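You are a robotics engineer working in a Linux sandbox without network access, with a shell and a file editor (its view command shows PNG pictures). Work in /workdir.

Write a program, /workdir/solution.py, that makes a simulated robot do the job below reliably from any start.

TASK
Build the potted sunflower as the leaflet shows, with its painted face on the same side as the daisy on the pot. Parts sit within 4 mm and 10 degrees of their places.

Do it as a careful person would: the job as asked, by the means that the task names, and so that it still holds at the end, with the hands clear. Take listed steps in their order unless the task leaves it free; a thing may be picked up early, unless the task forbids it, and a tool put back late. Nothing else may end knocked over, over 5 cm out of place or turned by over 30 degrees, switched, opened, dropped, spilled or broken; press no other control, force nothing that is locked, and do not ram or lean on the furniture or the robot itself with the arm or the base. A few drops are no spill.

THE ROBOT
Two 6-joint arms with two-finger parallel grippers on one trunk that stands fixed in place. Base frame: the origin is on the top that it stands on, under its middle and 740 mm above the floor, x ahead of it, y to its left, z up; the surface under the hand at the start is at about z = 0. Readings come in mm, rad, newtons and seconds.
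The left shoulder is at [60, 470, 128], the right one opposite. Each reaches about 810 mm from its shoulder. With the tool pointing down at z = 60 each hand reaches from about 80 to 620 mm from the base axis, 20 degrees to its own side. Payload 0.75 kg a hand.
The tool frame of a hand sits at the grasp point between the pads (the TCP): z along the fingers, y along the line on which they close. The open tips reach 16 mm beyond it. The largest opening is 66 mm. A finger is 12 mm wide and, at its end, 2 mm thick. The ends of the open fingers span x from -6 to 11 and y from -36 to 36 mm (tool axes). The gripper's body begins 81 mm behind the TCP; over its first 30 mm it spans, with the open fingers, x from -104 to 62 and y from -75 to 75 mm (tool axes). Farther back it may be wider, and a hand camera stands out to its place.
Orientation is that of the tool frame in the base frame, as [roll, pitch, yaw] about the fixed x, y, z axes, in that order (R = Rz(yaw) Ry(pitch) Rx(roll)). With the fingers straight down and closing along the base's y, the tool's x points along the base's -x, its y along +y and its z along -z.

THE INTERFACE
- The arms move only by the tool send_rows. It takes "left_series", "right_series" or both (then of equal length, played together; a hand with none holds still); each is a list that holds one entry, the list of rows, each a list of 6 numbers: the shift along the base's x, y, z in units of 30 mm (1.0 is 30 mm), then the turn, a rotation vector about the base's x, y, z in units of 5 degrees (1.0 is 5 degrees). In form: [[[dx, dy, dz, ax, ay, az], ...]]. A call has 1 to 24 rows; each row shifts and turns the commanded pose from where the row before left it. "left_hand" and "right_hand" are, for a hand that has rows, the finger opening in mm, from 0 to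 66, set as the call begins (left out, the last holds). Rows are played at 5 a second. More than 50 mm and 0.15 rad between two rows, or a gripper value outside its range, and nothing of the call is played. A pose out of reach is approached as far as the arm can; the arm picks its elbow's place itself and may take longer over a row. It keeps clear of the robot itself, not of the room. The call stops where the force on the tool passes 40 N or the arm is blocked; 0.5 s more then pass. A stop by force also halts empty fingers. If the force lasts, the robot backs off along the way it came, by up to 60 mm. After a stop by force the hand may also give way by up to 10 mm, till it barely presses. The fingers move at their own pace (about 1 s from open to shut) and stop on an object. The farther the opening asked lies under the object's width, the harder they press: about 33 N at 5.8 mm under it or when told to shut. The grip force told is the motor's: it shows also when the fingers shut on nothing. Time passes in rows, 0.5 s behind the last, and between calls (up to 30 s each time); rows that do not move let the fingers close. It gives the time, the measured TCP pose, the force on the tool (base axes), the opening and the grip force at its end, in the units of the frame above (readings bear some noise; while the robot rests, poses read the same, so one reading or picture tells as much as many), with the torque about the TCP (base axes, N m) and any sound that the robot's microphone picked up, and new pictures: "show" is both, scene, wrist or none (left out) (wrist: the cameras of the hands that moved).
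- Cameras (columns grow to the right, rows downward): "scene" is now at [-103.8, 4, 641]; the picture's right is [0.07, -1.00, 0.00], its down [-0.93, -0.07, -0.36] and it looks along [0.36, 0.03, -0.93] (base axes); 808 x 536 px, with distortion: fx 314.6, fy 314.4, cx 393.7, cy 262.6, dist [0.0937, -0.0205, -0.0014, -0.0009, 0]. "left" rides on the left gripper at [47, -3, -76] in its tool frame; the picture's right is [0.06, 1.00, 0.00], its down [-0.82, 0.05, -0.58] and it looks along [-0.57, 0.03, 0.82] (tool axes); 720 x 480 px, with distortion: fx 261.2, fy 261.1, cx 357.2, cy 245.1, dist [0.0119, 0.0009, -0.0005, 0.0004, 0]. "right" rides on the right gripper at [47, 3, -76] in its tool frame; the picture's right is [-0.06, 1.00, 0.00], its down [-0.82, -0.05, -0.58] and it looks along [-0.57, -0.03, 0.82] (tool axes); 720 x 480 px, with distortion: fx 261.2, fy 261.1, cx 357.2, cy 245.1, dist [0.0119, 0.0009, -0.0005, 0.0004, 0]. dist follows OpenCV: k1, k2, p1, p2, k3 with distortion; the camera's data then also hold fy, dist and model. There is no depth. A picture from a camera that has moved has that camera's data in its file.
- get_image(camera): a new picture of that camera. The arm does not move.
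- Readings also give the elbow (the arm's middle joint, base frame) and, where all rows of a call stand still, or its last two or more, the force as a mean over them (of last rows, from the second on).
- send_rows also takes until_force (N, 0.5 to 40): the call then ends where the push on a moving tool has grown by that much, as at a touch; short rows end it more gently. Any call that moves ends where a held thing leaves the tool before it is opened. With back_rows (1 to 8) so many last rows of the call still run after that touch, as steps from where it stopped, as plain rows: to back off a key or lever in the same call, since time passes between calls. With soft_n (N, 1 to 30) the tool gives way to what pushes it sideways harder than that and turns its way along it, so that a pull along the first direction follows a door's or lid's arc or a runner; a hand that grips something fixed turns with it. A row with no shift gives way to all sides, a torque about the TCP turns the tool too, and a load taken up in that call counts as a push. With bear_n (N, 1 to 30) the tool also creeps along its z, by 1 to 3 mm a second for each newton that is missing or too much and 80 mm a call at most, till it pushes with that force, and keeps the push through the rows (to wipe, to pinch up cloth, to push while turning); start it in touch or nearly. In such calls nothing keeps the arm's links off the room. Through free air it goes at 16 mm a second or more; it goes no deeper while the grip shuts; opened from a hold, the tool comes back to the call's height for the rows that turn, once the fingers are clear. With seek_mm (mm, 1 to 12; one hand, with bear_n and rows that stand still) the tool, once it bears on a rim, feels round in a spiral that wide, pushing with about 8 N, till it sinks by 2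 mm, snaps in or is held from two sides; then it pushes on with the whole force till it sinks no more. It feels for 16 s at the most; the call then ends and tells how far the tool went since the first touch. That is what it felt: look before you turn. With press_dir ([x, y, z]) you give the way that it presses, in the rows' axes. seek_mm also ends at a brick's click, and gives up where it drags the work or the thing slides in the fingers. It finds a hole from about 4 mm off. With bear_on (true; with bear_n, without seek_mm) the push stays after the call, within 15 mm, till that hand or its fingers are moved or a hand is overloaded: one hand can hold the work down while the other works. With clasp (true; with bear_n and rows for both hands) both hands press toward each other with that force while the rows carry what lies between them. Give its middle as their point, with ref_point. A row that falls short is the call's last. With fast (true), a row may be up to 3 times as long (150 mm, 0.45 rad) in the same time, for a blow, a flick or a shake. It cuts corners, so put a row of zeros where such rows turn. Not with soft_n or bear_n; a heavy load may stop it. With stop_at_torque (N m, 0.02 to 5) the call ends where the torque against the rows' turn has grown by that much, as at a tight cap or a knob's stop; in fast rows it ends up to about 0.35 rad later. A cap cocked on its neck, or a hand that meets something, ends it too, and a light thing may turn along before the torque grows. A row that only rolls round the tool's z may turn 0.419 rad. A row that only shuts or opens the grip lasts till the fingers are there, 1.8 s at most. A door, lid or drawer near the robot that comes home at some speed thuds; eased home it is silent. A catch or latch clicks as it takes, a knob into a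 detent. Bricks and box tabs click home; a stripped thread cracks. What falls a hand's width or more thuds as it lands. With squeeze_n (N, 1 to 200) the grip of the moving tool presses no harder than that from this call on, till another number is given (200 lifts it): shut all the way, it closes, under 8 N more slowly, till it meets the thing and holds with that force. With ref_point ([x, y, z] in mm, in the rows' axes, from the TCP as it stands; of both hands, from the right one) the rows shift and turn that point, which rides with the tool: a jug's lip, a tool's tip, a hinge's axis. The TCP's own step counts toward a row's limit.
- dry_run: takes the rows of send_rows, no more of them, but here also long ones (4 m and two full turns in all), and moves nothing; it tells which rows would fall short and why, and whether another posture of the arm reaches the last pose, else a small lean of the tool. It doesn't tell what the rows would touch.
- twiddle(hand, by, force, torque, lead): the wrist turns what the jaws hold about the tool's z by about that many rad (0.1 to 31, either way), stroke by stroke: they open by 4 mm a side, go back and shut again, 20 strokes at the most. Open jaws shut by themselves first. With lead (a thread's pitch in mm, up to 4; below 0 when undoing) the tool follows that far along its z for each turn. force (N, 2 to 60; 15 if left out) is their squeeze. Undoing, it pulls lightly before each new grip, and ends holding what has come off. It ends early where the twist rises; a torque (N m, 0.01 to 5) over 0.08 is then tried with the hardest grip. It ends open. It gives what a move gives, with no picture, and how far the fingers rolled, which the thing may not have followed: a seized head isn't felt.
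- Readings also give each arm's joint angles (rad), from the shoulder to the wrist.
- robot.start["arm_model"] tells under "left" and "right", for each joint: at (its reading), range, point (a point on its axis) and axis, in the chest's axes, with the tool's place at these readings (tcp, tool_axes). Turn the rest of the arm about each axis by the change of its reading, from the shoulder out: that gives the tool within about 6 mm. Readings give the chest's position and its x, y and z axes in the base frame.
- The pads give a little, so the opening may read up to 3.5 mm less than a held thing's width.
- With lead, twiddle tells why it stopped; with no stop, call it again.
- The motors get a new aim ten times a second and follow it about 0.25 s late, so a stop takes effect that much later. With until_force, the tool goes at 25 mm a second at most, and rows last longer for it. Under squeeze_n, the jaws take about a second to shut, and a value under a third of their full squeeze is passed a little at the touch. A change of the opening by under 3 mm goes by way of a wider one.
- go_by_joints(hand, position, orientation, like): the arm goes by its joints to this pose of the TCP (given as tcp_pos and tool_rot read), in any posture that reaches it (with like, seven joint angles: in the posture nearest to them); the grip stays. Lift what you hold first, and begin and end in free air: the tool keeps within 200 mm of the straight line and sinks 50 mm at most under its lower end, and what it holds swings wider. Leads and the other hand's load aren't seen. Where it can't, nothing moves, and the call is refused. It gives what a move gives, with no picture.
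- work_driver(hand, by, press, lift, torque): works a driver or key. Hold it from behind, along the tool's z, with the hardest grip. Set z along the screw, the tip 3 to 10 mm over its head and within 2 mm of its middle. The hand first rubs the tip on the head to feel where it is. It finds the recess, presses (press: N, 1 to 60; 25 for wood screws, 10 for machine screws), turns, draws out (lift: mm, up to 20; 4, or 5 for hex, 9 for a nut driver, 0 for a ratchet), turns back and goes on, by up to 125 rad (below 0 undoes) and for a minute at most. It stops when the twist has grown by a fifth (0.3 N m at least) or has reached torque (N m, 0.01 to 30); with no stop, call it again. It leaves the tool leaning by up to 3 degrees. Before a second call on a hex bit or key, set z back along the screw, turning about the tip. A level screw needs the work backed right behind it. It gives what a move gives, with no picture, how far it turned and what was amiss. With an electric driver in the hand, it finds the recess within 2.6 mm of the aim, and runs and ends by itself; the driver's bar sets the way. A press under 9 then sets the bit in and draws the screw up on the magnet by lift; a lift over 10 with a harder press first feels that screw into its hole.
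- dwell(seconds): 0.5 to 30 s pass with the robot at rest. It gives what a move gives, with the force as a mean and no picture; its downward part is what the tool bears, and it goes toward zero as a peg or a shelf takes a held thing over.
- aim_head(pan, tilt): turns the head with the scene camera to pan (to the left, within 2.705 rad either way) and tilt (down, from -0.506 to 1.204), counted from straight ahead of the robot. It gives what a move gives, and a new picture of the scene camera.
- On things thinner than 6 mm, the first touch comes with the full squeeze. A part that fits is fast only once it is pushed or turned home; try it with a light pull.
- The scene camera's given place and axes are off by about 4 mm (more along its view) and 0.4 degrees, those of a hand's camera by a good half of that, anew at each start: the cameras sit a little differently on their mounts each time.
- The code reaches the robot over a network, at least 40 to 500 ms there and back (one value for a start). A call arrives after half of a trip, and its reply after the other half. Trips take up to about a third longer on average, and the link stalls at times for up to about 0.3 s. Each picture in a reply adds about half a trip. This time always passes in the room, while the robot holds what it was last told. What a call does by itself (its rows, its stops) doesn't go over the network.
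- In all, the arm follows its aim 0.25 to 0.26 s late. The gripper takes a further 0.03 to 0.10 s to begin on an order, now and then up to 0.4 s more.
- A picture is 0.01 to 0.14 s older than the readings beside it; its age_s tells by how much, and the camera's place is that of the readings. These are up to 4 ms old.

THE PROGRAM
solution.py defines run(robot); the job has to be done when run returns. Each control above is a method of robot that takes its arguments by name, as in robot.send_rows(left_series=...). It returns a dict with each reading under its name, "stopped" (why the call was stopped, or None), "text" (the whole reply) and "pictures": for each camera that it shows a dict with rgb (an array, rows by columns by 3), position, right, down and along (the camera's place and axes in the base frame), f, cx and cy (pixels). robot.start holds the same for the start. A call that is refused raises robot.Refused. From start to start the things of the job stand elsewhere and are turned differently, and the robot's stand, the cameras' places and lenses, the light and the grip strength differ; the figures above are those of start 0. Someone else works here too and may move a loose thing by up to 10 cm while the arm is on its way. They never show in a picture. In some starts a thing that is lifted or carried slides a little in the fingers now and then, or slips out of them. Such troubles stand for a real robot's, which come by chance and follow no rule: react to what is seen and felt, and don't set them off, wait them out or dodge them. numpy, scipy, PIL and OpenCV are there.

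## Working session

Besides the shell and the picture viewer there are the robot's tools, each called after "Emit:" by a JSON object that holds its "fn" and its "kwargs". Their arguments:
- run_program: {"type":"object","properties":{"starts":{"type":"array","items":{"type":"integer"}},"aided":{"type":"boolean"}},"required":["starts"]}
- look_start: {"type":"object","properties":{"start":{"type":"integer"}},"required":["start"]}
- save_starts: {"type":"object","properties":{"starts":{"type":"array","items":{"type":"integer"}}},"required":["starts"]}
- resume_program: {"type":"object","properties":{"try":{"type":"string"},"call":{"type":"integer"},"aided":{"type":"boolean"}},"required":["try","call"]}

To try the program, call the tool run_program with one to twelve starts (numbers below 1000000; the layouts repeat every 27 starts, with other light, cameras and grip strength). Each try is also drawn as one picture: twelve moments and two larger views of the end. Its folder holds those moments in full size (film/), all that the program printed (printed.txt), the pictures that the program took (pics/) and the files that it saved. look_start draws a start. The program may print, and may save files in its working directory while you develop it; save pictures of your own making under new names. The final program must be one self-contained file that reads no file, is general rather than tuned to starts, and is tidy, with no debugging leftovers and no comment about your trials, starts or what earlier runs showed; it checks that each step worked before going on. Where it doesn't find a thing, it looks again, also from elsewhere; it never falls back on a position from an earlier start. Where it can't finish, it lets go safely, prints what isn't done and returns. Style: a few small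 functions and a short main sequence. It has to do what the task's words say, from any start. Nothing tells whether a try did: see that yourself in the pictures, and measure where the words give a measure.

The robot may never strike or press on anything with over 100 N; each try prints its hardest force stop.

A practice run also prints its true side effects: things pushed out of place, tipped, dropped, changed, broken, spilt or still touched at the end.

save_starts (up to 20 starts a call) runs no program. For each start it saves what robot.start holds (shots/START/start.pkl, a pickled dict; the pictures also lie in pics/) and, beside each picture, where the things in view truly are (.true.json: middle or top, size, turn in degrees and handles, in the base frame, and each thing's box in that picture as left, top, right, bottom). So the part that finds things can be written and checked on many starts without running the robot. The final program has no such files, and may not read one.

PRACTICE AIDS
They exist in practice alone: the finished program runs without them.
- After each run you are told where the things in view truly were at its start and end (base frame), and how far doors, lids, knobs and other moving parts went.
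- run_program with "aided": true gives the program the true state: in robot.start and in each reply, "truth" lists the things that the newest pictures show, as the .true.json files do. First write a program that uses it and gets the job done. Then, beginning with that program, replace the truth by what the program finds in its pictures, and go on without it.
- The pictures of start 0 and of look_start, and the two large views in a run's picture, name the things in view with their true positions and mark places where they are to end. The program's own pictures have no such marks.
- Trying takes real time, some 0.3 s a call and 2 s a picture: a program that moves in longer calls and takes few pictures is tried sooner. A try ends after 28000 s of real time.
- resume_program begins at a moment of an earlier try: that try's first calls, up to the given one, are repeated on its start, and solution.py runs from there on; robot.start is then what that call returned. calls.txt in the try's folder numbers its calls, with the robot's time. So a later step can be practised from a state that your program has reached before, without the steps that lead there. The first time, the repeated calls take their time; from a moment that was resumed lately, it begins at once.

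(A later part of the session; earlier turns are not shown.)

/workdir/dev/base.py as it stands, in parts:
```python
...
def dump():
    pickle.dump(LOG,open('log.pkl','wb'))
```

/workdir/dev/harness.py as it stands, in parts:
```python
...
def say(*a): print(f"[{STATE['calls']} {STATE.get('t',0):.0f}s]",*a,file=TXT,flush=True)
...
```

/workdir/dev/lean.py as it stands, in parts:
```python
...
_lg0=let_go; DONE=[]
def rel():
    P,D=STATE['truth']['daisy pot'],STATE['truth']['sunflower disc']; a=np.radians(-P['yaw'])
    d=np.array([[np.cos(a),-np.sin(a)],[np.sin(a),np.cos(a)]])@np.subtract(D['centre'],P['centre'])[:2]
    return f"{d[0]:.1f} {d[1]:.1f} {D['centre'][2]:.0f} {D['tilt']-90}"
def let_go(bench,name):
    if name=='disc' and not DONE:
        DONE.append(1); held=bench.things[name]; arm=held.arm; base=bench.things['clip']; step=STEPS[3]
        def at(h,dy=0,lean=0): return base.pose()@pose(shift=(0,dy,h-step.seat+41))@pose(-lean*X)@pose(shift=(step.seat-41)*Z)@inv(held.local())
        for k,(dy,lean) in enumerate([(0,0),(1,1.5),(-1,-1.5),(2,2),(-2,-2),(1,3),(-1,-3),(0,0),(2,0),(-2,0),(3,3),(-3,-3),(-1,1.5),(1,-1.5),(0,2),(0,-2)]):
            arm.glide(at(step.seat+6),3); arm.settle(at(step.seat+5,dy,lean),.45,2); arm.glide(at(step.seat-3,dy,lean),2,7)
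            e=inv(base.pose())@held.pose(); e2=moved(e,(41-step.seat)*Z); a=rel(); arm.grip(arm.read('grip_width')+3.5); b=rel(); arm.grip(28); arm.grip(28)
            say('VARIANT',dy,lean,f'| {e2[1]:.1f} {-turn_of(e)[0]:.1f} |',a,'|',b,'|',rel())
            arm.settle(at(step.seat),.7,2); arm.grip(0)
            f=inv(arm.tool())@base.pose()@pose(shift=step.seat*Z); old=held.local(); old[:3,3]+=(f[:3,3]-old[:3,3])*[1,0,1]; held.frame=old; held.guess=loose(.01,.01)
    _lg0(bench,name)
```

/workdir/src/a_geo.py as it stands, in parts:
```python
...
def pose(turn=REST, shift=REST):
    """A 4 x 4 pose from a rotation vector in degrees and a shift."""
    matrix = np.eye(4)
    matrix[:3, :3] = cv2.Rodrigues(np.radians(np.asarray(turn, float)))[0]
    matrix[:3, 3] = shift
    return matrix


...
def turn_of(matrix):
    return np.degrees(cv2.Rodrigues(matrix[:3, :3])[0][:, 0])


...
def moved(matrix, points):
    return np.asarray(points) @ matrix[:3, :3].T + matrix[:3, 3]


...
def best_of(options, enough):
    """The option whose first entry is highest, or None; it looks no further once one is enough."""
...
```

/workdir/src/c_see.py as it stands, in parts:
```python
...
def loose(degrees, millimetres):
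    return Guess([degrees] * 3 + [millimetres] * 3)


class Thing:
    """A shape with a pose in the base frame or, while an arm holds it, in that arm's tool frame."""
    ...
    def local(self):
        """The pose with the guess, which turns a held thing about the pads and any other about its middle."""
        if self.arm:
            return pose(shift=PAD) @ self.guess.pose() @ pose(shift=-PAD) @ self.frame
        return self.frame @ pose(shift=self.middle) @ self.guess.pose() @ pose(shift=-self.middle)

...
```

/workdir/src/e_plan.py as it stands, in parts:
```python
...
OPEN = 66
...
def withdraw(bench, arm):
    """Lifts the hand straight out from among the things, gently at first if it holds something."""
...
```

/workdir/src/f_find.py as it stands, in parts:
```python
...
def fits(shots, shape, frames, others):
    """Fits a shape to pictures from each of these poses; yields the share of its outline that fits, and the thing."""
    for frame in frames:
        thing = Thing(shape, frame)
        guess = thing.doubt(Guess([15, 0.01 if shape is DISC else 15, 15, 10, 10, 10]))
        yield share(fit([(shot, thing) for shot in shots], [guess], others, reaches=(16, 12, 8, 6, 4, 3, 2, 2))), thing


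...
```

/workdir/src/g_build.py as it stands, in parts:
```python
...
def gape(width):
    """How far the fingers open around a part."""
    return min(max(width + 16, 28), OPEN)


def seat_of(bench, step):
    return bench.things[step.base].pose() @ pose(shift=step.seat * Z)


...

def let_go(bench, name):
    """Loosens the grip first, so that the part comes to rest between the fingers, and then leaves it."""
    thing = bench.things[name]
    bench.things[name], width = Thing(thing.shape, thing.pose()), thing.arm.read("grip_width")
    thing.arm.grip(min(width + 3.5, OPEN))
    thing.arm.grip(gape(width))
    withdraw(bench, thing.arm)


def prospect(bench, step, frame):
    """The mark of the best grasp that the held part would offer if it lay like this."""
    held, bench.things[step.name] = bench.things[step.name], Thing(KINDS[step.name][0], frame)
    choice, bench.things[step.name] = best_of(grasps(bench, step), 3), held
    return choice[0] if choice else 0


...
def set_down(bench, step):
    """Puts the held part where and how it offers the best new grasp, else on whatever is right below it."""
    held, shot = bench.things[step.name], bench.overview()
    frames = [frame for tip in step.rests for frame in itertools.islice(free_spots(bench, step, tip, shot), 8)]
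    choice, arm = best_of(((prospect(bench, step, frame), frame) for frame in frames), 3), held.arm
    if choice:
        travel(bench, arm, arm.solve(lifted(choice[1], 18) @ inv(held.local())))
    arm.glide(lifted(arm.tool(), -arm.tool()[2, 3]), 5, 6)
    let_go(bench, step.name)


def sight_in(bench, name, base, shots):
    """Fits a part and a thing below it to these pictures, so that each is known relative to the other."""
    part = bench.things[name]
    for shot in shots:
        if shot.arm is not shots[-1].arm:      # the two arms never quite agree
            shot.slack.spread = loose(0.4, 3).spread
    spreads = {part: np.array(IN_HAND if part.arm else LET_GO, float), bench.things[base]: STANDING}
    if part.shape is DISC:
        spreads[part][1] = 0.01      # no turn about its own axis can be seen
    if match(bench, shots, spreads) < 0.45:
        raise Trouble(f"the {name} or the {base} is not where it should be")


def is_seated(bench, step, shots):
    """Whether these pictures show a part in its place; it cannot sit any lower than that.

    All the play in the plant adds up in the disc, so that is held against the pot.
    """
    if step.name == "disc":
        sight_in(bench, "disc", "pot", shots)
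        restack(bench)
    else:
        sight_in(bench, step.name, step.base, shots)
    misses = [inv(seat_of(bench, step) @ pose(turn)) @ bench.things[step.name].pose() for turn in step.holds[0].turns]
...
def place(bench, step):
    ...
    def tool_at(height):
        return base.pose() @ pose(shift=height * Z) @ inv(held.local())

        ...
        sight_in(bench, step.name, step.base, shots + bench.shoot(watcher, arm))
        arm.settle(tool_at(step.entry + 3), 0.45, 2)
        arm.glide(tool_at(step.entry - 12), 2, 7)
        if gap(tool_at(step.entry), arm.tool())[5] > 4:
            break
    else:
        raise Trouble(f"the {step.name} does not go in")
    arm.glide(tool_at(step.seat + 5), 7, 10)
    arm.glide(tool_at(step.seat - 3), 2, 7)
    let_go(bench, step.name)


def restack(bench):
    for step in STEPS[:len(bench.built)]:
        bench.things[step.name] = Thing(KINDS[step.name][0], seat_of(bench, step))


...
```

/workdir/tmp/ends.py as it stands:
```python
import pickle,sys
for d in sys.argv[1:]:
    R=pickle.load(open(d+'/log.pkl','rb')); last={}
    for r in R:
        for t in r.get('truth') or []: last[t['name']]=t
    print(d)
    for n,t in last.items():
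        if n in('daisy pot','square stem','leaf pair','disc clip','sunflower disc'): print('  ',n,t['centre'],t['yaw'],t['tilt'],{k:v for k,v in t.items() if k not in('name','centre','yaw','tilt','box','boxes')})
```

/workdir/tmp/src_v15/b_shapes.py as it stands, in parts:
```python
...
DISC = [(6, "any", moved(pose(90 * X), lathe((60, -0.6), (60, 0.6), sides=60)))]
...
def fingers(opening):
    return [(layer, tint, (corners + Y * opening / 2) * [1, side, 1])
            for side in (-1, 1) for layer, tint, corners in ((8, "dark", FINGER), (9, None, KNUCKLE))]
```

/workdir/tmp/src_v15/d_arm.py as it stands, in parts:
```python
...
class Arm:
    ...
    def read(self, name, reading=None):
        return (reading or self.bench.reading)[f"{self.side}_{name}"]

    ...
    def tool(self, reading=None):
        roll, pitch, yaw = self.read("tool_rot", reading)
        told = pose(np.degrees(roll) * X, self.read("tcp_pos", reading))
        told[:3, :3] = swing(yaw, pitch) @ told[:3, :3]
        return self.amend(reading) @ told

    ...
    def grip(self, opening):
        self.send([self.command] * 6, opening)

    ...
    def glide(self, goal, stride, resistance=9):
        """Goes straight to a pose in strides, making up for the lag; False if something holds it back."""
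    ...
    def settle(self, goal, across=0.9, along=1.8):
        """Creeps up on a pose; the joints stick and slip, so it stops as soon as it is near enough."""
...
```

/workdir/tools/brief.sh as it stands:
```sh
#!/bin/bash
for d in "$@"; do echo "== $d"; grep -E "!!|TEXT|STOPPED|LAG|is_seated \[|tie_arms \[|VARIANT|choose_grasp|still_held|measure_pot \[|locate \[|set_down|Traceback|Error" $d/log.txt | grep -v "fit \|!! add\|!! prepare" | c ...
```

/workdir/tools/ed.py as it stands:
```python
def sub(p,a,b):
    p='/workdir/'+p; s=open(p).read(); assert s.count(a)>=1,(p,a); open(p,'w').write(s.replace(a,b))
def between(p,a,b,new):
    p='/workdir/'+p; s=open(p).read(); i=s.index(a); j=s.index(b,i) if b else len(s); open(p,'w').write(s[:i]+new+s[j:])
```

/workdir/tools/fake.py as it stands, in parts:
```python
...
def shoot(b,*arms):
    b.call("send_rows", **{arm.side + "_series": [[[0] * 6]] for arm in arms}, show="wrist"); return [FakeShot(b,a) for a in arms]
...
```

```bash
cd /workdir; cat > tmp/t53.py <<'E'
import re,sys,collections,numpy as np
V=collections.OrderedDict()
for d in sys.argv[1:]:
    for l in open(d+'/log.txt'):
        if 'VARIANT' in l:
            k,e,a,b,c=[x.split() for x in l.split('VARIANT')[1].split('|')]
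            V.setdefault(tuple(k),[]).append(f"{float(e[0]):4.1f},{float(e[1]):4.1f} {float(a[1]):4.1f}/{-int(a[3]):2d}>{float(c[1]):4.1f}/{-int(c[3]):2d}")
for k,v in V.items(): print(f"{k[0]:>3} {k[1]:>4} ",' | '.join(v))
E
python3 tmp/t53.py runs/025_*; grep -h "is_seated \['disc" runs/025_*/log.txt;  W=160 tools/brief.sh runs/025_* | grep "==\|!!\|STOP\|TEXT\|False"
```

```text
  0    0   0.2,-0.1 -0.2/ 0>-0.7/ 0 |  0.3, 0.3  0.0/ 0> 1.9/ 2 |  0.7,-0.3  0.0/ 0> 1.0/ 0 |  0.5,-0.1 -0.0/ 0> 1.0/ 0 | -0.3, 0.3  0.4/ 0>-2.6/-3 |  0.1, 0.3  0.9/ 0> 3.2/ 2 | -0.4,-0.0 -1.0/ 0> 2.0/ 2 |  1.1, 0.1  1.0/ 0>-4.0/-4 |  1.4,-0.3 -0.2/ 0>-0.7/ 0 |  0.6,-0.2 -1.0/ 0>-1.0/ 0
  1  1.5   1.0, 1.7  1.7/ 2> 3.1/ 3 |  1.8, 1.1  3.0/ 1> 2.0/ 1 |  1.9, 2.0  4.1/ 2> 1.8/ 2 |  1.3, 1.4  2.0/ 1> 1.0/ 1 |  1.8, 1.3  1.5/ 1> 0.7/ 1
 -1 -1.5  -0.7,-1.5 -2.2/-1>-1.9/-1 | -2.0,-1.6 -3.0/-2>-1.0/-1 | -1.2,-1.2 -1.3/-1>-1.7/-1 | -0.4,-1.7 -2.0/-2>-4.0/-4 | -1.6,-1.8 -3.4/-2> 1.0/ 2
  2    2   3.3, 2.2  4.1/ 2>-3.1/-4 |  2.4, 1.8  4.0/ 2> 4.0/ 4 |  1.6, 2.5  4.1/ 3>-2.6/-2 |  2.2, 2.0  3.0/ 2> 1.0/ 1 |  2.4, 1.8  3.2/ 2> 1.0/ 2
 -2   -2  -1.4,-1.8 -3.1/-2> 3.1/ 4 | -2.3,-2.3 -4.0/-2>-1.0/-2 | -3.1,-1.4 -3.5/-1> 3.2/ 4 | -2.2,-2.0 -4.0/-2>-2.0/-2 | -3.1,-2.1 -5.3/-2> 1.9/ 3
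  1    3   1.7, 3.0  3.1/ 3> 3.1/ 4 |  0.8, 2.8  3.0/ 3> 4.0/ 3 |  1.7, 3.4  4.5/ 4> 1.8/ 3 |  0.9, 3.0  3.0/ 3> 3.0/ 4 |  2.1, 2.9  3.2/ 3> 3.2/ 3
 -1   -3  -1.0,-2.9 -3.4/-3>-4.1/-4 | -1.0,-3.5 -3.0/-4>-3.0/-4 | -1.0,-2.6 -2.6/-2>-2.6/-2 | -1.7,-3.1 -4.0/-3>-3.0/-3 | -1.1,-3.1 -5.1/-3>-4.1/-4
  2    0   2.3, 0.1  1.9/ 0>-4.1/-4 |  3.6,-0.4  3.0/ 0>-3.0/-3 |  2.2, 0.4  3.2/ 1>-2.6/-4 |  2.5,-0.2  2.0/ 0> 1.0/ 1 |  2.7,-0.3  1.7/ 0> 0.0/ 0
 -2    0  -2.4, 0.2 -3.4/ 0> 2.9/ 3 | -1.4,-0.3 -2.0/ 0> 4.0/ 4 | -3.9, 0.7 -2.2/ 1> 3.2/ 4 | -2.5,-0.1 -3.0/ 0> 3.0/ 4 | -1.8,-0.3 -3.2/ 0>-1.9/ 0
  3    3   2.6, 3.3  3.9/ 3> 2.9/ 3 |  3.6, 2.8  6.0/ 3> 3.0/ 2 |  2.6, 3.4  5.8/ 3>-1.3/-2 |  3.2, 2.8  5.0/ 3> 2.0/ 2 |  3.3, 2.7  4.4/ 3> 2.2/ 3
 -3   -3  -4.1,-2.8 -7.3/-3> 2.9/ 3 | -4.3,-3.1 -7.0/-3>-7.0/-5 | -5.1,-2.5 -6.7/-2>-4.5/-4 | -3.1,-3.1 -6.0/-3>-3.0/-2 | -4.2,-3.1 -7.0/-3>-7.0/-3
 -1  1.5   0.3, 1.5  0.7/ 1>-0.7/-1 | -0.4, 1.1  1.0/ 1> 4.0/ 4 | -1.8, 2.1  0.0/ 2> 3.2/ 4 | -0.0, 1.3  1.0/ 1> 1.0/ 1 | -0.4, 1.2 -1.0/ 1> 3.2/ 4
  1 -1.5  -0.1,-1.5 -2.4/-2>-1.7/-1 |  1.5,-1.8  0.0/-2>-2.0/-4 |  0.9,-1.0  0.9/-1> 0.0/ 0 |  0.9,-1.6 -1.0/-2>-4.0/-3 |  0.8,-1.8 -1.7/-2>-3.9/-4
  0    2   0.3, 2.2  1.2/ 2> 3.4/ 4 |  1.3, 1.7  2.0/ 2> 5.0/ 4 |  0.0, 2.5  2.6/ 3> 2.2/ 2 | -0.0, 1.9  1.0/ 2> 3.0/ 4 |  0.8, 1.7  1.5/ 2> 3.4/ 4
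  0   -2  -1.0,-2.0 -2.9/-2>-2.9/-2 | -0.1,-2.2 -2.0/-2>-1.0/-2 | -1.7,-1.4 -1.8/-1>-2.2/-1 | -0.3,-2.1 -2.0/-2>-4.0/-4 |  0.1,-2.3 -2.7/-2>-2.7/-2
[731 1055s] is_seated ['disc'] 0.7s True [ 1.5 -1.1  1.5] [0.8 0.  1.2]
[793 1156s] is_seated ['disc'] 0.6s True [ 0.9 -0.8  1.1] [ 0.3 -0.1 -1.5]
[789 1414s] is_seated ['disc'] 0.8s True [ 0.2 -0.4  1. ] [-0.   0.1  0.5]
[750 1188s] is_seated ['disc'] 0.8s True [-1.   0.4  1.1] [-0.  -0.4 -0.6]
[786 1458s] is_seated ['disc'] 0.6s True [ 2.6 -0.1  0.8] [-0.2  0.1 -1.2]
== runs/025_start1020
== runs/025_start35
[23 49s] !! measure_pot Trouble('the pot is not where it was seen')
[195 382s] !! pick Trouble('the leaves was moved')
== runs/025_start38
== runs/025_start51
== runs/025_start53
[20 54s] !! measure_pot Trouble('the pot is not where it was seen')
```

```bash
cd /workdir && python3 - <<'E'
exec(open('/workdir/tools/ed.py').read())
sub('src/g_build.py','''    arm.glide(tool_at(step.seat - 3), 2, 7)
    let_go''','''    arm.glide(tool_at(step.seat - 3), 2, 7)
    if flat:      # gripped once more without any strain, the disc stays upright in its slot
        loosen(arm)
        arm.settle(tool_at(step.seat), 0.7, 2)
        arm.grip(0)
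    let_go''')
between('src/g_build.py','def let_go','def prospect','''def loosen(arm):
    """Opens a little first, so that the part comes to rest between the fingers."""
    width = arm.read("grip_width")
    arm.grip(min(width + 3.5, OPEN))
    arm.grip(gape(width))


def let_go(bench, name):
    thing = bench.things[name]
    bench.things[name] = Thing(thing.shape, thing.pose())
    loosen(thing.arm)
    withdraw(bench, thing.arm)


''')
between('dev/lean.py','        for k,(dy,lean)','    _lg0(bench','''        for k,(dy,lean) in enumerate([(9,9)]+[(0,0),(0,-2),(0,2)]*3):
            if k:
                arm.glide(at(step.seat+6),3); arm.settle(at(step.seat+5,dy,lean),.45,2); arm.glide(at(step.seat-3,dy,lean),2,7); loosen(arm); a=rel()
                arm.settle(at(step.seat),.7,2); arm.grip(0)
            else: a=rel()
            e=inv(base.pose())@held.pose(); e2=moved(e,(41-step.seat)*Z); b=rel(); loosen(arm); arm.grip(28)
            say('VARIANT',dy,lean,f'| {e2[1]:.1f} {-turn_of(e)[0]:.1f} |',a,'|',b,'|',rel())
            arm.settle(at(step.seat),.7,2); arm.grip(0)
            f=inv(arm.tool())@base.pose()@pose(shift=step.seat*Z); old=held.local(); old[:3,3]+=(f[:3,3]-old[:3,3])*[1,0,1]; held.frame=old; held.guess=loose(.01,.01)
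''')
E
tools/build.sh dev/harness.py dev/lean.py
```

```text
1395 solution.py
```

Emit:
{"fn": "run_program", "kwargs": {"starts": [27,28,29,30,31,32], "aided": true}}

```text
start 27: the program ran to its end; ended at 1077 s after 687 calls; force stops 0; side effects: none; picture: runs/026_start27/film.png
truly, at the start (base frame, mm): daisy pot middle [147.0, 35.0, 36.0], turned -111.0 degrees; square stem middle [198.0, -115.0, 86.0], turned -90.0 degrees; leaf pair middle [263.0, -324.0, 16.0], turned -53.0 degrees; disc clip middle [3.0, -158.0, 21.0], turned 25.0 degrees; sunflower disc middle [163.0, 242.0, 70.0], turned -67.0 degrees; flower parts board middle [148.0, -170.0, 20.0], turned -90.0 degrees; sunflower leaflet middle [383.0, 70.0, 133.0], turned -83.0 degrees; sunflower disc holder middle [165.0, 243.0, 16.0], turned -67.0 degrees
truly, at the end (base frame, mm): daisy pot middle [147.0, 35.0, 36.0], turned -111.0 degrees; square stem middle [147.0, 35.0, 112.0], turned -21.0 degrees; leaf pair middle [147.0, 35.0, 114.0], turned 69.0 degrees; disc clip middle [146.0, 35.0, 192.0], turned -111.0 degrees; sunflower disc middle [147.0, 35.0, 254.0], turned -111.0 degrees; sunflower disc holder middle [165.0, 244.0, 16.0], turned -66.0 degrees; brush box middle [270.0, -723.0, 10.0], turned 1.0 degrees; sunflower leaflet middle [383.0, 70.0, 133.0], turned -83.0 degrees; flower parts board middle [147.0, -173.0, 20.0], turned -90.0 degrees
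the sunflower is built
t 1077.1 calls 687 cpu 109

start 28: the program ran to its end; ended at 1082 s after 736 calls; force stops 0; side effects: none; picture: runs/026_start28/film.png
truly, at the start (base frame, mm): daisy pot middle [124.0, 54.0, 36.0], turned -83.0 degrees; square stem middle [115.0, -124.0, 86.0], turned -80.0 degrees; leaf pair middle [7.0, -248.0, 25.0], turned -107.0 degrees; disc clip middle [42.0, -93.0, 30.0], turned 31.0 degrees; sunflower disc middle [114.0, 277.0, 70.0], turned -76.0 degrees; sunflower leaflet middle [337.0, 88.0, 133.0], turned -97.0 degrees; flower parts board middle [75.0, -186.0, 20.0], turned -80.0 degrees; sunflower disc holder middle [117.0, 278.0, 16.0], turned -76.0 degrees
truly, at the end (base frame, mm): daisy pot middle [124.0, 54.0, 36.0], turned -83.0 degrees; square stem middle [124.0, 54.0, 112.0], turned 7.0 degrees; leaf pair middle [124.0, 53.0, 114.0], turned 97.0 degrees; disc clip middle [123.0, 53.0, 191.0], turned 96.0 degrees; sunflower disc middle [123.0, 52.0, 254.0], turned -84.0 degrees; sunflower disc holder middle [116.0, 280.0, 16.0], turned -76.0 degrees; brush box middle [220.0, -723.0, 10.0], turned 1.0 degrees; sunflower leaflet middle [337.0, 88.0, 133.0], turned -97.0 degrees; flower parts board middle [75.0, -190.0, 20.0], turned -81.0 degrees
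the sunflower is built
t 1082.0 calls 736 cpu 99

start 29: the program ran to its end; ended at 1319 s after 791 calls; force stops 0; side effects: none; picture: runs/026_start29/film.png
truly, at the start (base frame, mm): daisy pot middle [145.0, 10.0, 36.0], turned -71.0 degrees; square stem middle [177.0, -169.0, 86.0], turned -92.0 degrees; leaf pair middle [34.0, -216.0, 25.0], turned 157.0 degrees; disc clip middle [102.0, -317.0, 30.0], turned -167.0 degrees; sunflower disc middle [171.0, 165.0, 70.0], turned -75.0 degrees; flower parts board middle [125.0, -223.0, 20.0], turned -92.0 degrees; sunflower leaflet middle [372.0, 92.0, 133.0], turned -99.0 degrees
truly, at the end (base frame, mm): daisy pot middle [145.0, 10.0, 36.0], turned -71.0 degrees; square stem middle [145.0, 9.0, 112.0], turned -161.0 degrees; leaf pair middle [145.0, 9.0, 114.0], turned 109.0 degrees; disc clip middle [145.0, 9.0, 191.0], turned 109.0 degrees; sunflower disc middle [144.0, 9.0, 254.0], turned -71.0 degrees; flower parts board middle [124.0, -224.0, 20.0], turned -92.0 degrees; sunflower leaflet middle [372.0, 92.0, 133.0], turned -99.0 degrees; sunflower disc holder middle [172.0, 166.0, 16.0], turned -75.0 degrees; brush box middle [270.0, -773.0, 10.0], turned 1.0 degrees
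the disc does not sit right
the sunflower is built
t 1318.5 calls 791 cpu 129

start 30: the program ran to its end; ended at 1357 s after 850 calls; force stops 0; side effects: none; picture: runs/026_start30/film.png
truly, at the start (base frame, mm): daisy pot middle [148.0, 64.0, 36.0], turned -79.0 degrees; square stem middle [191.0, -109.0, 86.0], turned -91.0 degrees; leaf pair middle [284.0, -257.0, 16.0], turned -32.0 degrees; disc clip middle [166.0, -296.0, 21.0], turned -105.0 degrees; sunflower disc middle [122.0, 287.0, 70.0], turned -105.0 degrees; sunflower leaflet middle [362.0, 66.0, 133.0], turned -88.0 degrees; flower parts board middle [140.0, -163.0, 20.0], turned -91.0 degrees; sunflower disc holder middle [124.0, 286.0, 16.0], turned -105.0 degrees
truly, at the end (base frame, mm): daisy pot middle [148.0, 64.0, 36.0], turned -79.0 degrees; square stem middle [148.0, 64.0, 112.0], turned 11.0 degrees; leaf pair middle [148.0, 63.0, 114.0], turned 101.0 degrees; disc clip middle [148.0, 64.0, 192.0], turned -78.0 degrees; sunflower disc middle [148.0, 63.0, 254.0], turned -78.0 degrees; sunflower disc holder middle [122.0, 287.0, 16.0], turned -105.0 degrees; brush box middle [270.0, -723.0, 10.0], turned 1.0 degrees; sunflower leaflet middle [362.0, 66.0, 133.0], turned -88.0 degrees; flower parts board middle [139.0, -165.0, 20.0], turned -91.0 degrees
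the disc does not sit right
the disc does not sit right
the sunflower is built
t 1356.8 calls 850 cpu 145

start 31: the program ran to its end; ended at 1184 s after 752 calls; force stops 0; side effects: none; picture: runs/026_start31/film.png
truly, at the start (base frame, mm): daisy pot middle [144.0, 3.0, 36.0], turned 0.0 degrees; square stem middle [188.0, -176.0, 86.0], turned -82.0 degrees; leaf pair middle [131.0, -291.0, 25.0], turned 104.0 degrees; disc clip middle [153.0, -101.0, 21.0], turned -166.0 degrees; sunflower disc middle [189.0, 208.0, 70.0], turned -109.0 degrees; sunflower leaflet middle [381.0, -24.0, 133.0], turned -93.0 degrees; sunflower disc holder middle [192.0, 207.0, 16.0], turned -109.0 degrees; flower parts board middle [146.0, -238.0, 20.0], turned -82.0 degrees
truly, at the end (base frame, mm): daisy pot middle [144.0, 3.0, 36.0], turned 0.0 degrees; square stem middle [144.0, 3.0, 112.0], turned -90.0 degrees; leaf pair middle [144.0, 3.0, 114.0], turned 0.0 degrees; disc clip middle [145.0, 3.0, 192.0], turned -178.0 degrees; sunflower disc middle [144.0, 6.0, 254.0], turned 2.0 degrees; sunflower disc holder middle [188.0, 208.0, 16.0], turned -110.0 degrees; flower parts board middle [145.0, -241.0, 20.0], turned -82.0 degrees; brush box middle [270.0, -773.0, 10.0], turned 1.0 degrees
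the disc does not sit right
the sunflower is built
t 1184.2 calls 752 cpu 128

start 32: the program ran to its end; ended at 1064 s after 657 calls; force stops 0; side effects: none; picture: runs/026_start32/film.png
truly, at the start (base frame, mm): daisy pot middle [157.0, 64.0, 36.0], turned -22.0 degrees; square stem middle [210.0, -108.0, 86.0], turned -90.0 degrees; leaf pair middle [184.0, -67.0, 25.0], turned -179.0 degrees; disc clip middle [26.0, -204.0, 21.0], turned -74.0 degrees; sunflower disc middle [124.0, 256.0, 70.0], turned -59.0 degrees; sunflower leaflet middle [389.0, 85.0, 133.0], turned -94.0 degrees; flower parts board middle [159.0, -163.0, 20.0], turned -90.0 degrees; sunflower disc holder middle [126.0, 258.0, 16.0], turned -59.0 degrees
truly, at the end (base frame, mm): daisy pot middle [157.0, 64.0, 36.0], turned -22.0 degrees; square stem middle [157.0, 64.0, 112.0], turned -22.0 degrees; leaf pair middle [158.0, 64.0, 114.0], turned -23.0 degrees; disc clip middle [157.0, 63.0, 192.0], turned -23.0 degrees; sunflower disc middle [157.0, 64.0, 254.0], turned -23.0 degrees; sunflower disc holder middle [126.0, 258.0, 16.0], turned -58.0 degrees; brush box middle [270.0, -723.0, 10.0], turned 1.0 degrees; sunflower leaflet middle [389.0, 85.0, 133.0], turned -94.0 degrees; flower parts board middle [159.0, -164.0, 20.0], turned -91.0 degrees
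the sunflower is built
t 1063.8 calls 657 cpu 108
```

```bash
cd /workdir; python3 tmp/t53.py runs/026_* | sed 's/ | /|/g' | fold -w 165; grep -h "is_seated \['disc" runs/026_*/log.txt;  W=160 tools/brief.sh runs/026_* | grep "==\|!!\|STOP\|TEXT\|False"
```

```text
  9    9   0.4,-0.2  0.4/ 0>-1.9/-3|-0.8, 0.1 -2.2/ 0>-1.1/ 0| 0.9,-0.2  0.9/ 0> 0.9/ 0|-1.0, 0.2 -0.4/ 0> 3.7/ 4| 0.4, 0.2  0.0/ 0>-2.0/-1|-0.9, 0.1 -1.3/ 0> 2.8/ 3
  0    0  -0.2, 0.1  3.5/ 4> 3.5/ 2| 0.9,-0.1 -2.6/-3> 0.6/ 0|-0.8, 0.2  0.0/ 0>-3.5/-3| 1.0,-0.1 -2.9/-2>-2.9/-2|-0.3,-0.1  3.0/ 3>-1.0/ 0|-1.0, 0.2 -1.1/ 0> 3.0/ 4
|-0.7, 0.2  2.2/ 2> 3.8/ 4| 0.3,-0.1  0.0/ 0> 1.9/ 1|-0.1,-0.1  1.9/ 2>-2.9/-3|-0.5, 0.2  1.2/ 0> 2.2/ 2|-0.7, 0.0 -1.2/-2> 0.0/ 0| 0.2,-0.1  2.8/ 2> 3.7/ 3|-0.7, 0.
2 -3.0/-2>-2.0/-2| 0.0, 0.2  4.0/ 4> 2.0/ 2| 0.1, 0.6 -1.0/ 0> 0.0/ 0| 0.5,-0.0 -1.3/ 0>-0.4/ 0|-0.2,-0.1  0.9/ 1>-1.3/ 0|-0.9, 0.6  3.2/ 4> 2.2/ 3
  0   -2  -1.4, 0.1 -2.8/-3> 5.4/ 4| 0.0, 0.2 -3.5/-4> 0.6/ 0|-0.2, 0.2 -3.2/-4> 3.2/ 2|-0.4, 0.4 -3.0/-2> 3.1/ 4| 0.2,-0.1 -3.0/-2>-1.0/ 0| 0.0, 0.4 -2.1/-2> 3.8/ 4
|-0.9, 0.1 -3.2/-3> 3.5/ 4|-0.2, 0.2 -1.3/-2> 0.6/ 0|-0.4, 0.3 -2.2/-2> 3.2/ 3|-1.0, 0.2 -2.9/-3> 4.1/ 4|-1.2, 0.0 -1.2/-2> 0.8/ 0| 0.2, 0.2 -1.4/-2>-1.4/-2| 0.2,-0.
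1 -3.0/-2> 2.0/ 1|-0.8, 0.5 -2.0/-2> 3.0/ 4| 0.5, 0.1 -3.0/-2> 0.0/ 0|-0.1, 0.0 -3.5/-2>-1.3/ 0| 0.3,-0.0 -2.2/-2>-2.2/-1| 1.0,-0.2 -2.2/-1> 0.0/ 0
  0    2   0.3, 0.1  2.8/ 3> 3.7/ 3|-1.2, 0.2  1.5/ 2>-0.4/ 0| 0.2, 0.1  1.3/ 2> 0.0/ 0|-1.3, 0.1  2.1/ 3>-1.0/ 0|-0.7, 0.1  3.0/ 4>-1.1/ 0|-0.5,-0.2  2.9/ 3>-1.2/ 0
| 0.2, 0.4  3.2/ 3> 3.2/ 2| 0.6,-0.2  1.6/ 2> 0.6/ 1| 0.3,-0.1  1.9/ 3>-3.2/-3| 0.1, 0.2  4.3/ 3>-2.9/-3|-0.4,-0.1  3.9/ 4>-0.2/ 0| 0.4, 0.1  3.7/ 4> 0.6/ 0|-0.4, 0.
1  4.0/ 4> 3.0/ 4|-0.4,-0.2  3.0/ 3>-1.0/-1| 0.3,-0.1  4.0/ 4> 2.0/ 2| 0.9,-0.1  2.2/ 3> 0.0/ 0| 0.7,-0.1  3.2/ 4> 0.0/ 0| 0.7, 0.1  2.2/ 3> 0.9/ 1
[685 1070s] is_seated ['disc'] 0.6s True [0.4 1.  0.7] [-0.2  0.2 -0.4]
[733 1070s] is_seated ['disc'] 0.7s True [ 1.6 -0.7  1.2] [-0.1  0.3 -0. ]
[682 1117s] is_seated ['disc'] 0.5s False [-0.2  2.9  1.7] [-3.2  0.4 -0.4]
[696 1154s] is_seated ['disc'] 0.8s False [-0.   2.4  2. ] [-3.1  0.4 -0.2]
[789 1308s] is_seated ['disc'] 0.6s True [ 0.4 -0.5  2.5] [-0.1 -0.2 -0.1]
[673 1044s] is_seated ['disc'] 0.4s False [ 1.4 -3.5  2.5] [ 3.5 -0.2  0.8]
[687 1078s] is_seated ['disc'] 0.8s False [ 1.3 -3.6  2.1] [ 3.4 -0.2  0.9]
[761 1200s] is_seated ['disc'] 0.7s False [ 0.5 -3.4  1.9] [3.3 0.3 0.8]
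[775 1233s] is_seated ['disc'] 0.7s False [ 0.4 -3.3  2. ] [3.3 0.3 1.1]
[848 1346s] is_seated ['disc'] 0.7s True [ 0.7 -0.9  2.4] [-0.3  0.3  1.6]
[660 1035s] is_seated ['disc'] 0.7s False [-2.2 -3.   0.3] [ 3.3 -0.1  1.1]
[673 1061s] is_seated ['disc'] 0.9s False [-1.9 -3.3  0.4] [ 3.6 -0.1  1.4]
[750 1177s] is_seated ['disc'] 0.7s True [-2.   2.5  0.9] [-2.7  0.   1.5]
[655 1053s] is_seated ['disc'] 0.8s True [-1.7  0.6  1.8] [-0.2  0.1 -0.3]
== runs/026_start27
== runs/026_start28
== runs/026_start29
[682 1117s] is_seated ['disc'] 0.5s False [-0.2  2.9  1.7] [-3.2  0.4 -0.4]
[696 1154s] is_seated ['disc'] 0.8s False [-0.   2.4  2. ] [-3.1  0.4 -0.2]
== runs/026_start30
[673 1044s] is_seated ['disc'] 0.4s False [ 1.4 -3.5  2.5] [ 3.5 -0.2  0.8]
[687 1078s] is_seated ['disc'] 0.8s False [ 1.3 -3.6  2.1] [ 3.4 -0.2  0.9]
[761 1200s] is_seated ['disc'] 0.7s False [ 0.5 -3.4  1.9] [3.3 0.3 0.8]
[775 1233s] is_seated ['disc'] 0.7s False [ 0.4 -3.3  2. ] [3.3 0.3 1.1]
== runs/026_start31
[660 1035s] is_seated ['disc'] 0.7s False [-2.2 -3.   0.3] [ 3.3 -0.1  1.1]
[673 1061s] is_seated ['disc'] 0.9s False [-1.9 -3.3  0.4] [ 3.6 -0.1  1.4]
== runs/026_start32
```

```bash
cd /workdir && python3 - <<'E'
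exec(open('/workdir/tools/ed.py').read())
p='src/g_build.py'
between(p,'def loosen','def prospect','''def let_go(bench, name):
    """Loosens the grip first, so that the part comes to rest between the fingers, and then opens it."""
    thing = bench.things[name]
    bench.things[name], width = Thing(thing.shape, thing.pose()), thing.arm.read("grip_width")
    thing.arm.grip(min(width + 3.5, OPEN))
    thing.arm.grip(gape(width))


''')
sub(p,'''5, 6)
    let_go(bench, step.name)
''','''5, 6)
    let_go(bench, step.name)
    withdraw(bench, arm)
''')
between(p,'    if flat:      # gripped once','def restack','''    let_go(bench, step.name)
    if flat:
        stand_up(bench, held, seat_of(bench, step))
    withdraw(bench, arm)


def lean_of(bench, seat):
    """By how many degrees the disc leans in its slot, as both hands see it."""
    slot, others = pose(shift=-50 * Z), [thing for thing in bench.things.values() if thing.shape is not DISC]
    frames = [seat @ slot @ pose(lean * X) @ inv(slot) for lean in (0, 2, -2, 4, -4)]
    quality, disc = best_of(fits(bench.shoot(*bench.arms), DISC, frames, others), 0.9)
    return abs(turn_of(inv(seat) @ disc.pose())[0]) * (quality > 0.45)


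def stand_up(bench, held, seat):
    """The disc may tip over in the play of its slot; it is gripped upright and let go again till it stays so."""
    for _ in range(8):
        if lean_of(bench, seat) < 2:
            return
        held.arm.settle(seat @ inv(held.local()), 0.7, 2)
        bench.things["disc"] = held
        held.arm.grip(0)
        let_go(bench, "disc")


''')
open('/workdir/dev/lean.py','w').write('''# experiment: lean measurement
def rel():
    P,D=STATE['truth']['daisy pot'],STATE['truth']['sunflower disc']; a=np.radians(-P['yaw'])
    d=np.array([[np.cos(a),-np.sin(a)],[np.sin(a),np.cos(a)]])@np.subtract(D['centre'],P['centre'])[:2]
    return f"{d[0]:.1f} {d[1]:.1f} {D['centre'][2]:.0f} {D['tilt']-90}"
_lo=lean_of; DONE=[]
def lean_of(bench,seat):
    r=_lo(bench,seat); say('VARIANT lean',round(r,1),'truth',rel()); DONE.append((STATE['calls'],seat))
    pickle.dump(DONE,open('lean.pkl','wb'))
    return 9 if len(DONE)<5 else r
''')
E
tools/build.sh dev/harness.py dev/lean.py
```

```text
1398 solution.py
```

Emit:
{"fn": "run_program", "kwargs": {"starts": [33,34,36,37,41,44], "aided": true}}

```text
start 33: the program ran to its end; ended at 1164 s after 544 calls; force stops 0; side effects: none; picture: runs/027_start33/film.png
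truly, at the start (base frame, mm): daisy pot middle [163.0, 38.0, 36.0], turned 38.0 degrees; square stem middle [198.0, -115.0, 86.0], turned -90.0 degrees; leaf pair middle [128.0, -264.0, 25.0], turned 90.0 degrees; disc clip middle [0.0, -160.0, 21.0], turned 129.0 degrees; sunflower disc middle [175.0, 227.0, 70.0], turned -84.0 degrees; sunflower leaflet middle [385.0, 14.0, 133.0], turned -83.0 degrees; sunflower disc holder middle [178.0, 227.0, 16.0], turned -84.0 degrees; flower parts board middle [148.0, -170.0, 20.0], turned -90.0 degrees
truly, at the end (base frame, mm): daisy pot middle [163.0, 38.0, 36.0], turned 38.0 degrees; square stem middle [163.0, 38.0, 112.0], turned 128.0 degrees; leaf pair middle [163.0, 38.0, 114.0], turned 38.0 degrees; disc clip middle [163.0, 39.0, 191.0], turned -142.0 degrees; sunflower disc middle [162.0, 40.0, 254.0], turned 38.0 degrees; sunflower disc holder middle [177.0, 228.0, 16.0], turned -84.0 degrees; brush box middle [270.0, -723.0, 10.0], turned 1.0 degrees; flower parts board middle [147.0, -173.0, 20.0], turned -90.0 degrees
the disc does not sit right
the disc does not sit right
the sunflower is built
t 1164.1 calls 544 cpu 147

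start 34: the program ran to its end; ended at 845 s after 434 calls; force stops 0; side effects: none; picture: runs/027_start34/film.png
truly, at the start (base frame, mm): daisy pot middle [180.0, 7.0, 36.0], turned 159.0 degrees; square stem middle [192.0, -164.0, 86.0], turned -90.0 degrees; leaf pair middle [125.0, -221.0, 25.0], turned -111.0 degrees; disc clip middle [100.0, -120.0, 30.0], turned 13.0 degrees; sunflower disc middle [194.0, 200.0, 70.0], turned -99.0 degrees; sunflower leaflet middle [379.0, 74.0, 133.0], turned -89.0 degrees; sunflower disc holder middle [196.0, 200.0, 16.0], turned -99.0 degrees; flower parts board middle [142.0, -219.0, 20.0], turned -90.0 degrees
truly, at the end (base frame, mm): daisy pot middle [180.0, 7.0, 36.0], turned 159.0 degrees; square stem middle [180.0, 7.0, 112.0], turned -20.0 degrees; leaf pair middle [179.0, 7.0, 114.0], turned -19.0 degrees; disc clip middle [180.0, 7.0, 191.0], turned 161.0 degrees; sunflower disc middle [182.0, 8.0, 254.0], turned 162.0 degrees; sunflower disc holder middle [195.0, 200.0, 16.0], turned -99.0 degrees; flower parts board middle [140.0, -221.0, 20.0], turned -90.0 degrees; sunflower leaflet middle [379.0, 74.0, 133.0], turned -89.0 degrees; brush box middle [270.0, -773.0, 10.0], turned 1.0 degrees
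the sunflower is built
t 845.1 calls 434 cpu 122

start 36: the program ran to its end; ended at 853 s after 472 calls; force stops 0; side effects: none; picture: runs/027_start36/film.png
truly, at the start (base frame, mm): daisy pot middle [168.0, 57.0, 36.0], turned -101.0 degrees; square stem middle [191.0, -113.0, 86.0], turned -86.0 degrees; leaf pair middle [66.0, -156.0, 25.0], turned -176.0 degrees; disc clip middle [154.0, -252.0, 30.0], turned 25.0 degrees; sunflower disc middle [162.0, 215.0, 70.0], turned -98.0 degrees; sunflower leaflet middle [373.0, 98.0, 133.0], turned -86.0 degrees; sunflower disc holder middle [164.0, 215.0, 16.0], turned -98.0 degrees; flower parts board middle [145.0, -171.0, 20.0], turned -86.0 degrees
truly, at the end (base frame, mm): daisy pot middle [168.0, 57.0, 36.0], turned -101.0 degrees; square stem middle [168.0, 57.0, 112.0], turned 169.0 degrees; leaf pair middle [168.0, 57.0, 114.0], turned 76.0 degrees; disc clip middle [168.0, 56.0, 192.0], turned -100.0 degrees; sunflower disc middle [167.0, 56.0, 254.0], turned -100.0 degrees; sunflower disc holder middle [164.0, 215.0, 16.0], turned -98.0 degrees; brush box middle [270.0, -723.0, 10.0], turned 1.0 degrees; sunflower leaflet middle [373.0, 98.0, 133.0], turned -86.0 degrees; flower parts board middle [145.0, -172.0, 20.0], turned -86.0 degrees
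the sunflower is built
t 852.7 calls 472 cpu 138

start 37: the program ran to its end; ended at 682 s after 287 calls; force stops 0; side effects: none; picture: runs/027_start37/film.png
truly, at the start (base frame, mm): daisy pot middle [140.0, 60.0, 36.0], turned 142.0 degrees; square stem middle [198.0, -115.0, 86.0], turned -90.0 degrees; leaf pair middle [234.0, -255.0, 25.0], turned -65.0 degrees; disc clip middle [8.0, -194.0, 21.0], turned -156.0 degrees; sunflower disc middle [164.0, 253.0, 70.0], turned -111.0 degrees; sunflower leaflet middle [368.0, 60.0, 133.0], turned -92.0 degrees; flower parts board middle [148.0, -170.0, 20.0], turned -90.0 degrees; sunflower disc holder middle [166.0, 252.0, 16.0], turned -111.0 degrees
truly, at the end (base frame, mm): daisy pot middle [140.0, 60.0, 36.0], turned 142.0 degrees; square stem middle [140.0, 60.0, 112.0], turned -127.0 degrees; leaf pair middle [266.0, -309.0, 14.0], turned -69.0 degrees; disc clip middle [8.0, -194.0, 21.0], turned -156.0 degrees; sunflower disc middle [164.0, 253.0, 70.0], turned -111.0 degrees; sunflower disc holder middle [166.0, 252.0, 16.0], turned -111.0 degrees; brush box middle [270.0, -723.0, 10.0], turned 1.0 degrees; flower parts board middle [147.0, -171.0, 20.0], turned -90.0 degrees; sunflower leaflet middle [368.0, 60.0, 133.0], turned -92.0 degrees
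stopped in row 11 (right hand): the held thing left the tool; the commanded pose is now the measured one
no grasp of the leaves leaves room
no grasp of the leaves leaves room
no grasp of the leaves leaves room
no grasp of the leaves leaves room
no grasp of the leaves leaves room
no grasp of the leaves leaves room
no grasp of the leaves leaves room
not built in: leaves, clip, disc
t 682.4 calls 287 cpu 164

start 41: the program ran to its end; ended at 1325 s after 649 calls; force stops 0; side effects: none; picture: runs/027_start41/film.png
truly, at the start (base frame, mm): daisy pot middle [163.0, 46.0, 36.0], turned -115.0 degrees; square stem middle [205.0, -105.0, 86.0], turned -93.0 degrees; leaf pair middle [103.0, -278.0, 16.0], turned 165.0 degrees; disc clip middle [178.0, -175.0, 30.0], turned 58.0 degrees; sunflower disc middle [190.0, 258.0, 70.0], turned -69.0 degrees; sunflower leaflet middle [390.0, 18.0, 133.0], turned -94.0 degrees; flower parts board middle [152.0, -158.0, 20.0], turned -93.0 degrees; sunflower disc holder middle [193.0, 259.0, 16.0], turned -69.0 degrees
truly, at the end (base frame, mm): daisy pot middle [212.0, 97.0, 36.0], turned -115.0 degrees; square stem middle [213.0, 97.0, 112.0], turned -25.0 degrees; leaf pair middle [213.0, 98.0, 114.0], turned -118.0 degrees; disc clip middle [212.0, 98.0, 192.0], turned -115.0 degrees; sunflower disc middle [213.0, 99.0, 254.0], turned -115.0 degrees; sunflower disc holder middle [192.0, 259.0, 16.0], turned -69.0 degrees; brush box middle [270.0, -723.0, 10.0], turned 1.0 degrees; flower parts board middle [151.0, -161.0, 20.0], turned -93.0 degrees
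the pot is not where it was seen
the clip has to be gripped anew
the clip has to be gripped anew
the clip has to be gripped anew
the sunflower is built
t 1324.5 calls 649 cpu 258

start 44: the program ran to its end; ended at 917 s after 485 calls; force stops 0; side effects: none; picture: runs/027_start44/film.png
truly, at the start (base frame, mm): daisy pot middle [124.0, -6.0, 36.0], turned -85.0 degrees; square stem middle [130.0, -155.0, 86.0], turned -96.0 degrees; leaf pair middle [158.0, -345.0, 16.0], turned -14.0 degrees; disc clip middle [93.0, -205.0, 30.0], turned 55.0 degrees; sunflower disc middle [111.0, 247.0, 70.0], turned -111.0 degrees; sunflower disc holder middle [114.0, 246.0, 16.0], turned -111.0 degrees
truly, at the end (base frame, mm): daisy pot middle [124.0, -6.0, 36.0], turned -85.0 degrees; square stem middle [124.0, -6.0, 112.0], turned 5.0 degrees; leaf pair middle [124.0, -7.0, 114.0], turned 96.0 degrees; disc clip middle [124.0, -7.0, 192.0], turned 96.0 degrees; sunflower disc middle [123.0, -8.0, 254.0], turned -84.0 degrees; sunflower disc holder middle [114.0, 246.0, 16.0], turned -111.0 degrees; flower parts board middle [74.0, -207.0, 20.0], turned -97.0 degrees
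the leaves has to be gripped anew
the sunflower is built
t 916.8 calls 485 cpu 141
```

```bash
cd /workdir; W=170 tools/brief.sh runs/027_* | grep "==\|!!\|STOP\|TEXT\|False\|VARIANT\|is_seated \['disc" | grep -v "no grasp"; W=170 tools/brief.sh runs/027_start41 | grep "clip"; grep "TRUTH leaf" runs/027_start37/log.txt | tail -4; W=170 tools/brief.sh runs/027_start37 | grep -A4 STOPPED;  python3 tmp/ends.py runs/027_start37
```

```text
== runs/027_start33
[377 841s] VARIANT lean 3.0 truth 1.1 -3.4 254 3
[386 857s] VARIANT lean 0.1 truth 1.6 -1.2 254 0
[390 866s] VARIANT lean 0.4 truth 0.8 -0.6 254 0
[394 875s] VARIANT lean 0.2 truth 1.6 -1.2 254 0
[402 888s] VARIANT lean 2.2 truth 1.2 1.6 254 -2
[410 902s] VARIANT lean 2.3 truth 1.1 -3.4 254 2
[419 918s] VARIANT lean 1.3 truth 1.1 -3.4 254 4
[434 951s] is_seated ['disc'] 0.4s False [ 0.4 -2.6  1.2] [ 3.4 -0.2  0.3]
[447 982s] is_seated ['disc'] 0.4s False [ 0.3 -2.5  1.3] [ 3.5 -0.3  0.3]
[502 1069s] VARIANT lean 2.0 truth 0.4 2.2 254 -2
[511 1084s] VARIANT lean 1.0 truth 0.4 2.2 254 -1
[527 1117s] is_seated ['disc'] 0.7s False [-0.6  3.8  2. ] [-1.2 -0.   0.7]
[542 1155s] is_seated ['disc'] 0.7s True [0.1 2.8 2. ] [-1.1 -0.   0.6]
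== runs/027_start34
[385 744s] VARIANT lean 0.7 truth -1.3 0.6 254 -1
[395 758s] VARIANT lean 0.9 truth -1.3 0.6 254 -1
[402 770s] VARIANT lean 3.7 truth -0.8 -3.5 254 3
[408 780s] VARIANT lean 2.4 truth -1.1 2.8 254 -3
[412 790s] VARIANT lean 2.3 truth -0.7 1.9 254 -3
[417 801s] VARIANT lean 1.2 truth -1.5 -1.7 254 1
[432 834s] is_seated ['disc'] 0.7s True [-1.  -2.6  0.7] [1.4 0.1 2.3]
== runs/027_start36
[408 734s] VARIANT lean 0.7 truth -0.6 -2.2 254 2
[417 747s] VARIANT lean 0.7 truth -1.0 -0.2 254 0
[426 760s] VARIANT lean 1.8 truth -0.4 2.0 254 -2
[433 772s] VARIANT lean 3.8 truth 1.2 4.3 254 -4
[437 780s] VARIANT lean 2.3 truth 1.6 2.3 254 -2
[445 792s] VARIANT lean 2.5 truth 1.4 3.3 254 -2
[449 800s] VARIANT lean 3.5 truth 1.4 3.3 254 -3
[454 809s] VARIANT lean 0.1 truth 1.2 -0.8 254 1
[470 843s] is_seated ['disc'] 0.4s True [ 1.8 -1.1  2.3] [0.9 0.4 0.6]
== runs/027_start37
[186 405s] TEXT heard: thud
[186 405s] STOPPED stopped in row 11 (right hand): the held thing left the tool; the commanded pose is now the measured one
[186 405s] !! place Trouble('stopped in row 11 (right hand): the held thing left the tool; the commanded pose is now the measured one')
[186 405s] still_held [] 0.0s False
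== runs/027_start41
[23 57s] !! measure_pot Trouble('the pot is not where it was seen')
[326 690s] !! place Trouble('the clip has to be gripped anew')
[380 831s] !! place Trouble('the clip has to be gripped anew')
[432 928s] !! place Trouble('the clip has to be gripped anew')
[589 1201s] VARIANT lean 0.6 truth -2.2 0.1 254 0
[593 1211s] VARIANT lean 2.9 truth -1.7 3.6 254 -3
[603 1228s] VARIANT lean 0.7 truth -1.8 1.4 254 -1
[613 1244s] VARIANT lean 3.1 truth -1.7 3.6 254 -3
[619 1256s] VARIANT lean 2.7 truth -1.7 3.6 254 -3
[625 1267s] VARIANT lean 2.9 truth -1.7 3.6 254 -3
[631 1278s] VARIANT lean 1.0 truth -2.2 0.1 254 0
[647 1316s] is_seated ['disc'] 0.7s True [-0.2 -1.2  1.9] [ 0.8 -0.1  3.7]
== runs/027_start44
[210 430s] !! place Trouble('the leaves has to be gripped anew')
[437 833s] VARIANT lean 1.0 truth -0.1 -1.0 254 1
[444 844s] VARIANT lean 3.4 truth -0.1 -1.0 254 0
[455 858s] VARIANT lean 3.4 truth -0.3 -3.0 254 3
[463 869s] VARIANT lean 3.5 truth 1.3 3.9 254 -4
[467 878s] VARIANT lean 1.7 truth 1.9 -1.2 254 2
[483 908s] is_seated ['disc'] 0.4s True [ 1.4 -1.8  1.8] [1.9 0.2 0.3]
[291 606s] locate ['clip'] 3.5s  clip[1.8 0.6 1.2]y0.1t0.4/0
[293 614s] choose_grasp ['clip'] 10.7s right width 15.5 back 0 worth 3 lean 25
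[326 690s] set_down ['clip'] 20.2s 
[326 690s] !! place Trouble('the clip has to be gripped anew')
[340 726s] locate ['clip'] 3.4s  clip[ 2.1 -0.2  1.7]y0.7t0.5/0
[343 738s] choose_grasp ['clip'] 8.1s right width 15.5 back 0 worth 3 lean 25
[380 831s] set_down ['clip'] 53.0s 
[380 831s] !! place Trouble('the clip has to be gripped anew')
[393 858s] locate ['clip'] 3.4s  clip[ 2.  -1.1 -0.6]y-179.4t1.0/0
[395 865s] choose_grasp ['clip'] 3.9s right width 15.5 back 0 worth 3 lean 25
[432 928s] set_down ['clip'] 5.8s 
[432 928s] !! place Trouble('the clip has to be gripped anew')
[449 970s] locate ['clip'] 2.3s  clip[ 1.9 -1.   0.7]y0.8t0.7/0
[451 978s] choose_grasp ['clip'] 5.0s left width 15.5 back 0 worth 3 lean 25
[511 1073s] is_seated ['clip'] 0.5s True [ 1.5 -0.8  1.3] [0.2 0.2 1.9]
[182 399s]    TRUTH leaf pair [230.0, -257.0, 39.0] -65.0 1 -> [232.0, -256.0, 46.0] -65.0 1
[183 400s]    TRUTH leaf pair [232.0, -256.0, 46.0] -65.0 1 -> [233.0, -256.0, 53.0] -65.0 1
[184 401s]    TRUTH leaf pair [233.0, -256.0, 53.0] -65.0 1 -> [234.0, -256.0, 56.0] -65.0 1
[186 405s]    TRUTH leaf pair [234.0, -256.0, 56.0] -65.0 1 -> [266.0, -309.0, 14.0] -69.0 80
[186 405s] STOPPED stopped in row 11 (right hand): the held thing left the tool; the commanded pose is now the measured one
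[186 405s] !! place Trouble('stopped in row 11 (right hand): the held thing left the tool; the commanded pose is now the measured one')
[186 405s] still_held [] 0.0s False
[203 446s] locate ['leaves'] 5.0s  leaves[0.1 1.9 0.1]y-179.8t80.4/80
[205 453s] !! choose_grasp Trouble('no grasp of the leaves leaves room')
runs/027_start37
   daisy pot [140.0, 60.0, 36.0] 142.0 0 {'size': [107.0, 107.0, 72.0], 'foot_top_z': [0.0, 72.0]}
   square stem [140.0, 60.0, 112.0] -127.0 0 {'size': [22.0, 22.0, 150.0], 'foot_top_z': [37.0, 187.0]}
   leaf pair [266.0, -309.0, 14.0] -69.0 80 {'size': [134.0, 29.0, 31.0], 'foot_top_z': [-2.0, 31.0]}
   disc clip [8.0, -194.0, 21.0] -156.0 0 {'size': [40.0, 26.0, 41.0], 'foot_top_z': [0.0, 41.0]}
   sunflower disc [164.0, 253.0, 70.0] -111.0 93 {'size': [120.0, 120.0, 1.0], 'foot_top_z': [10.0, 130.0]}
```

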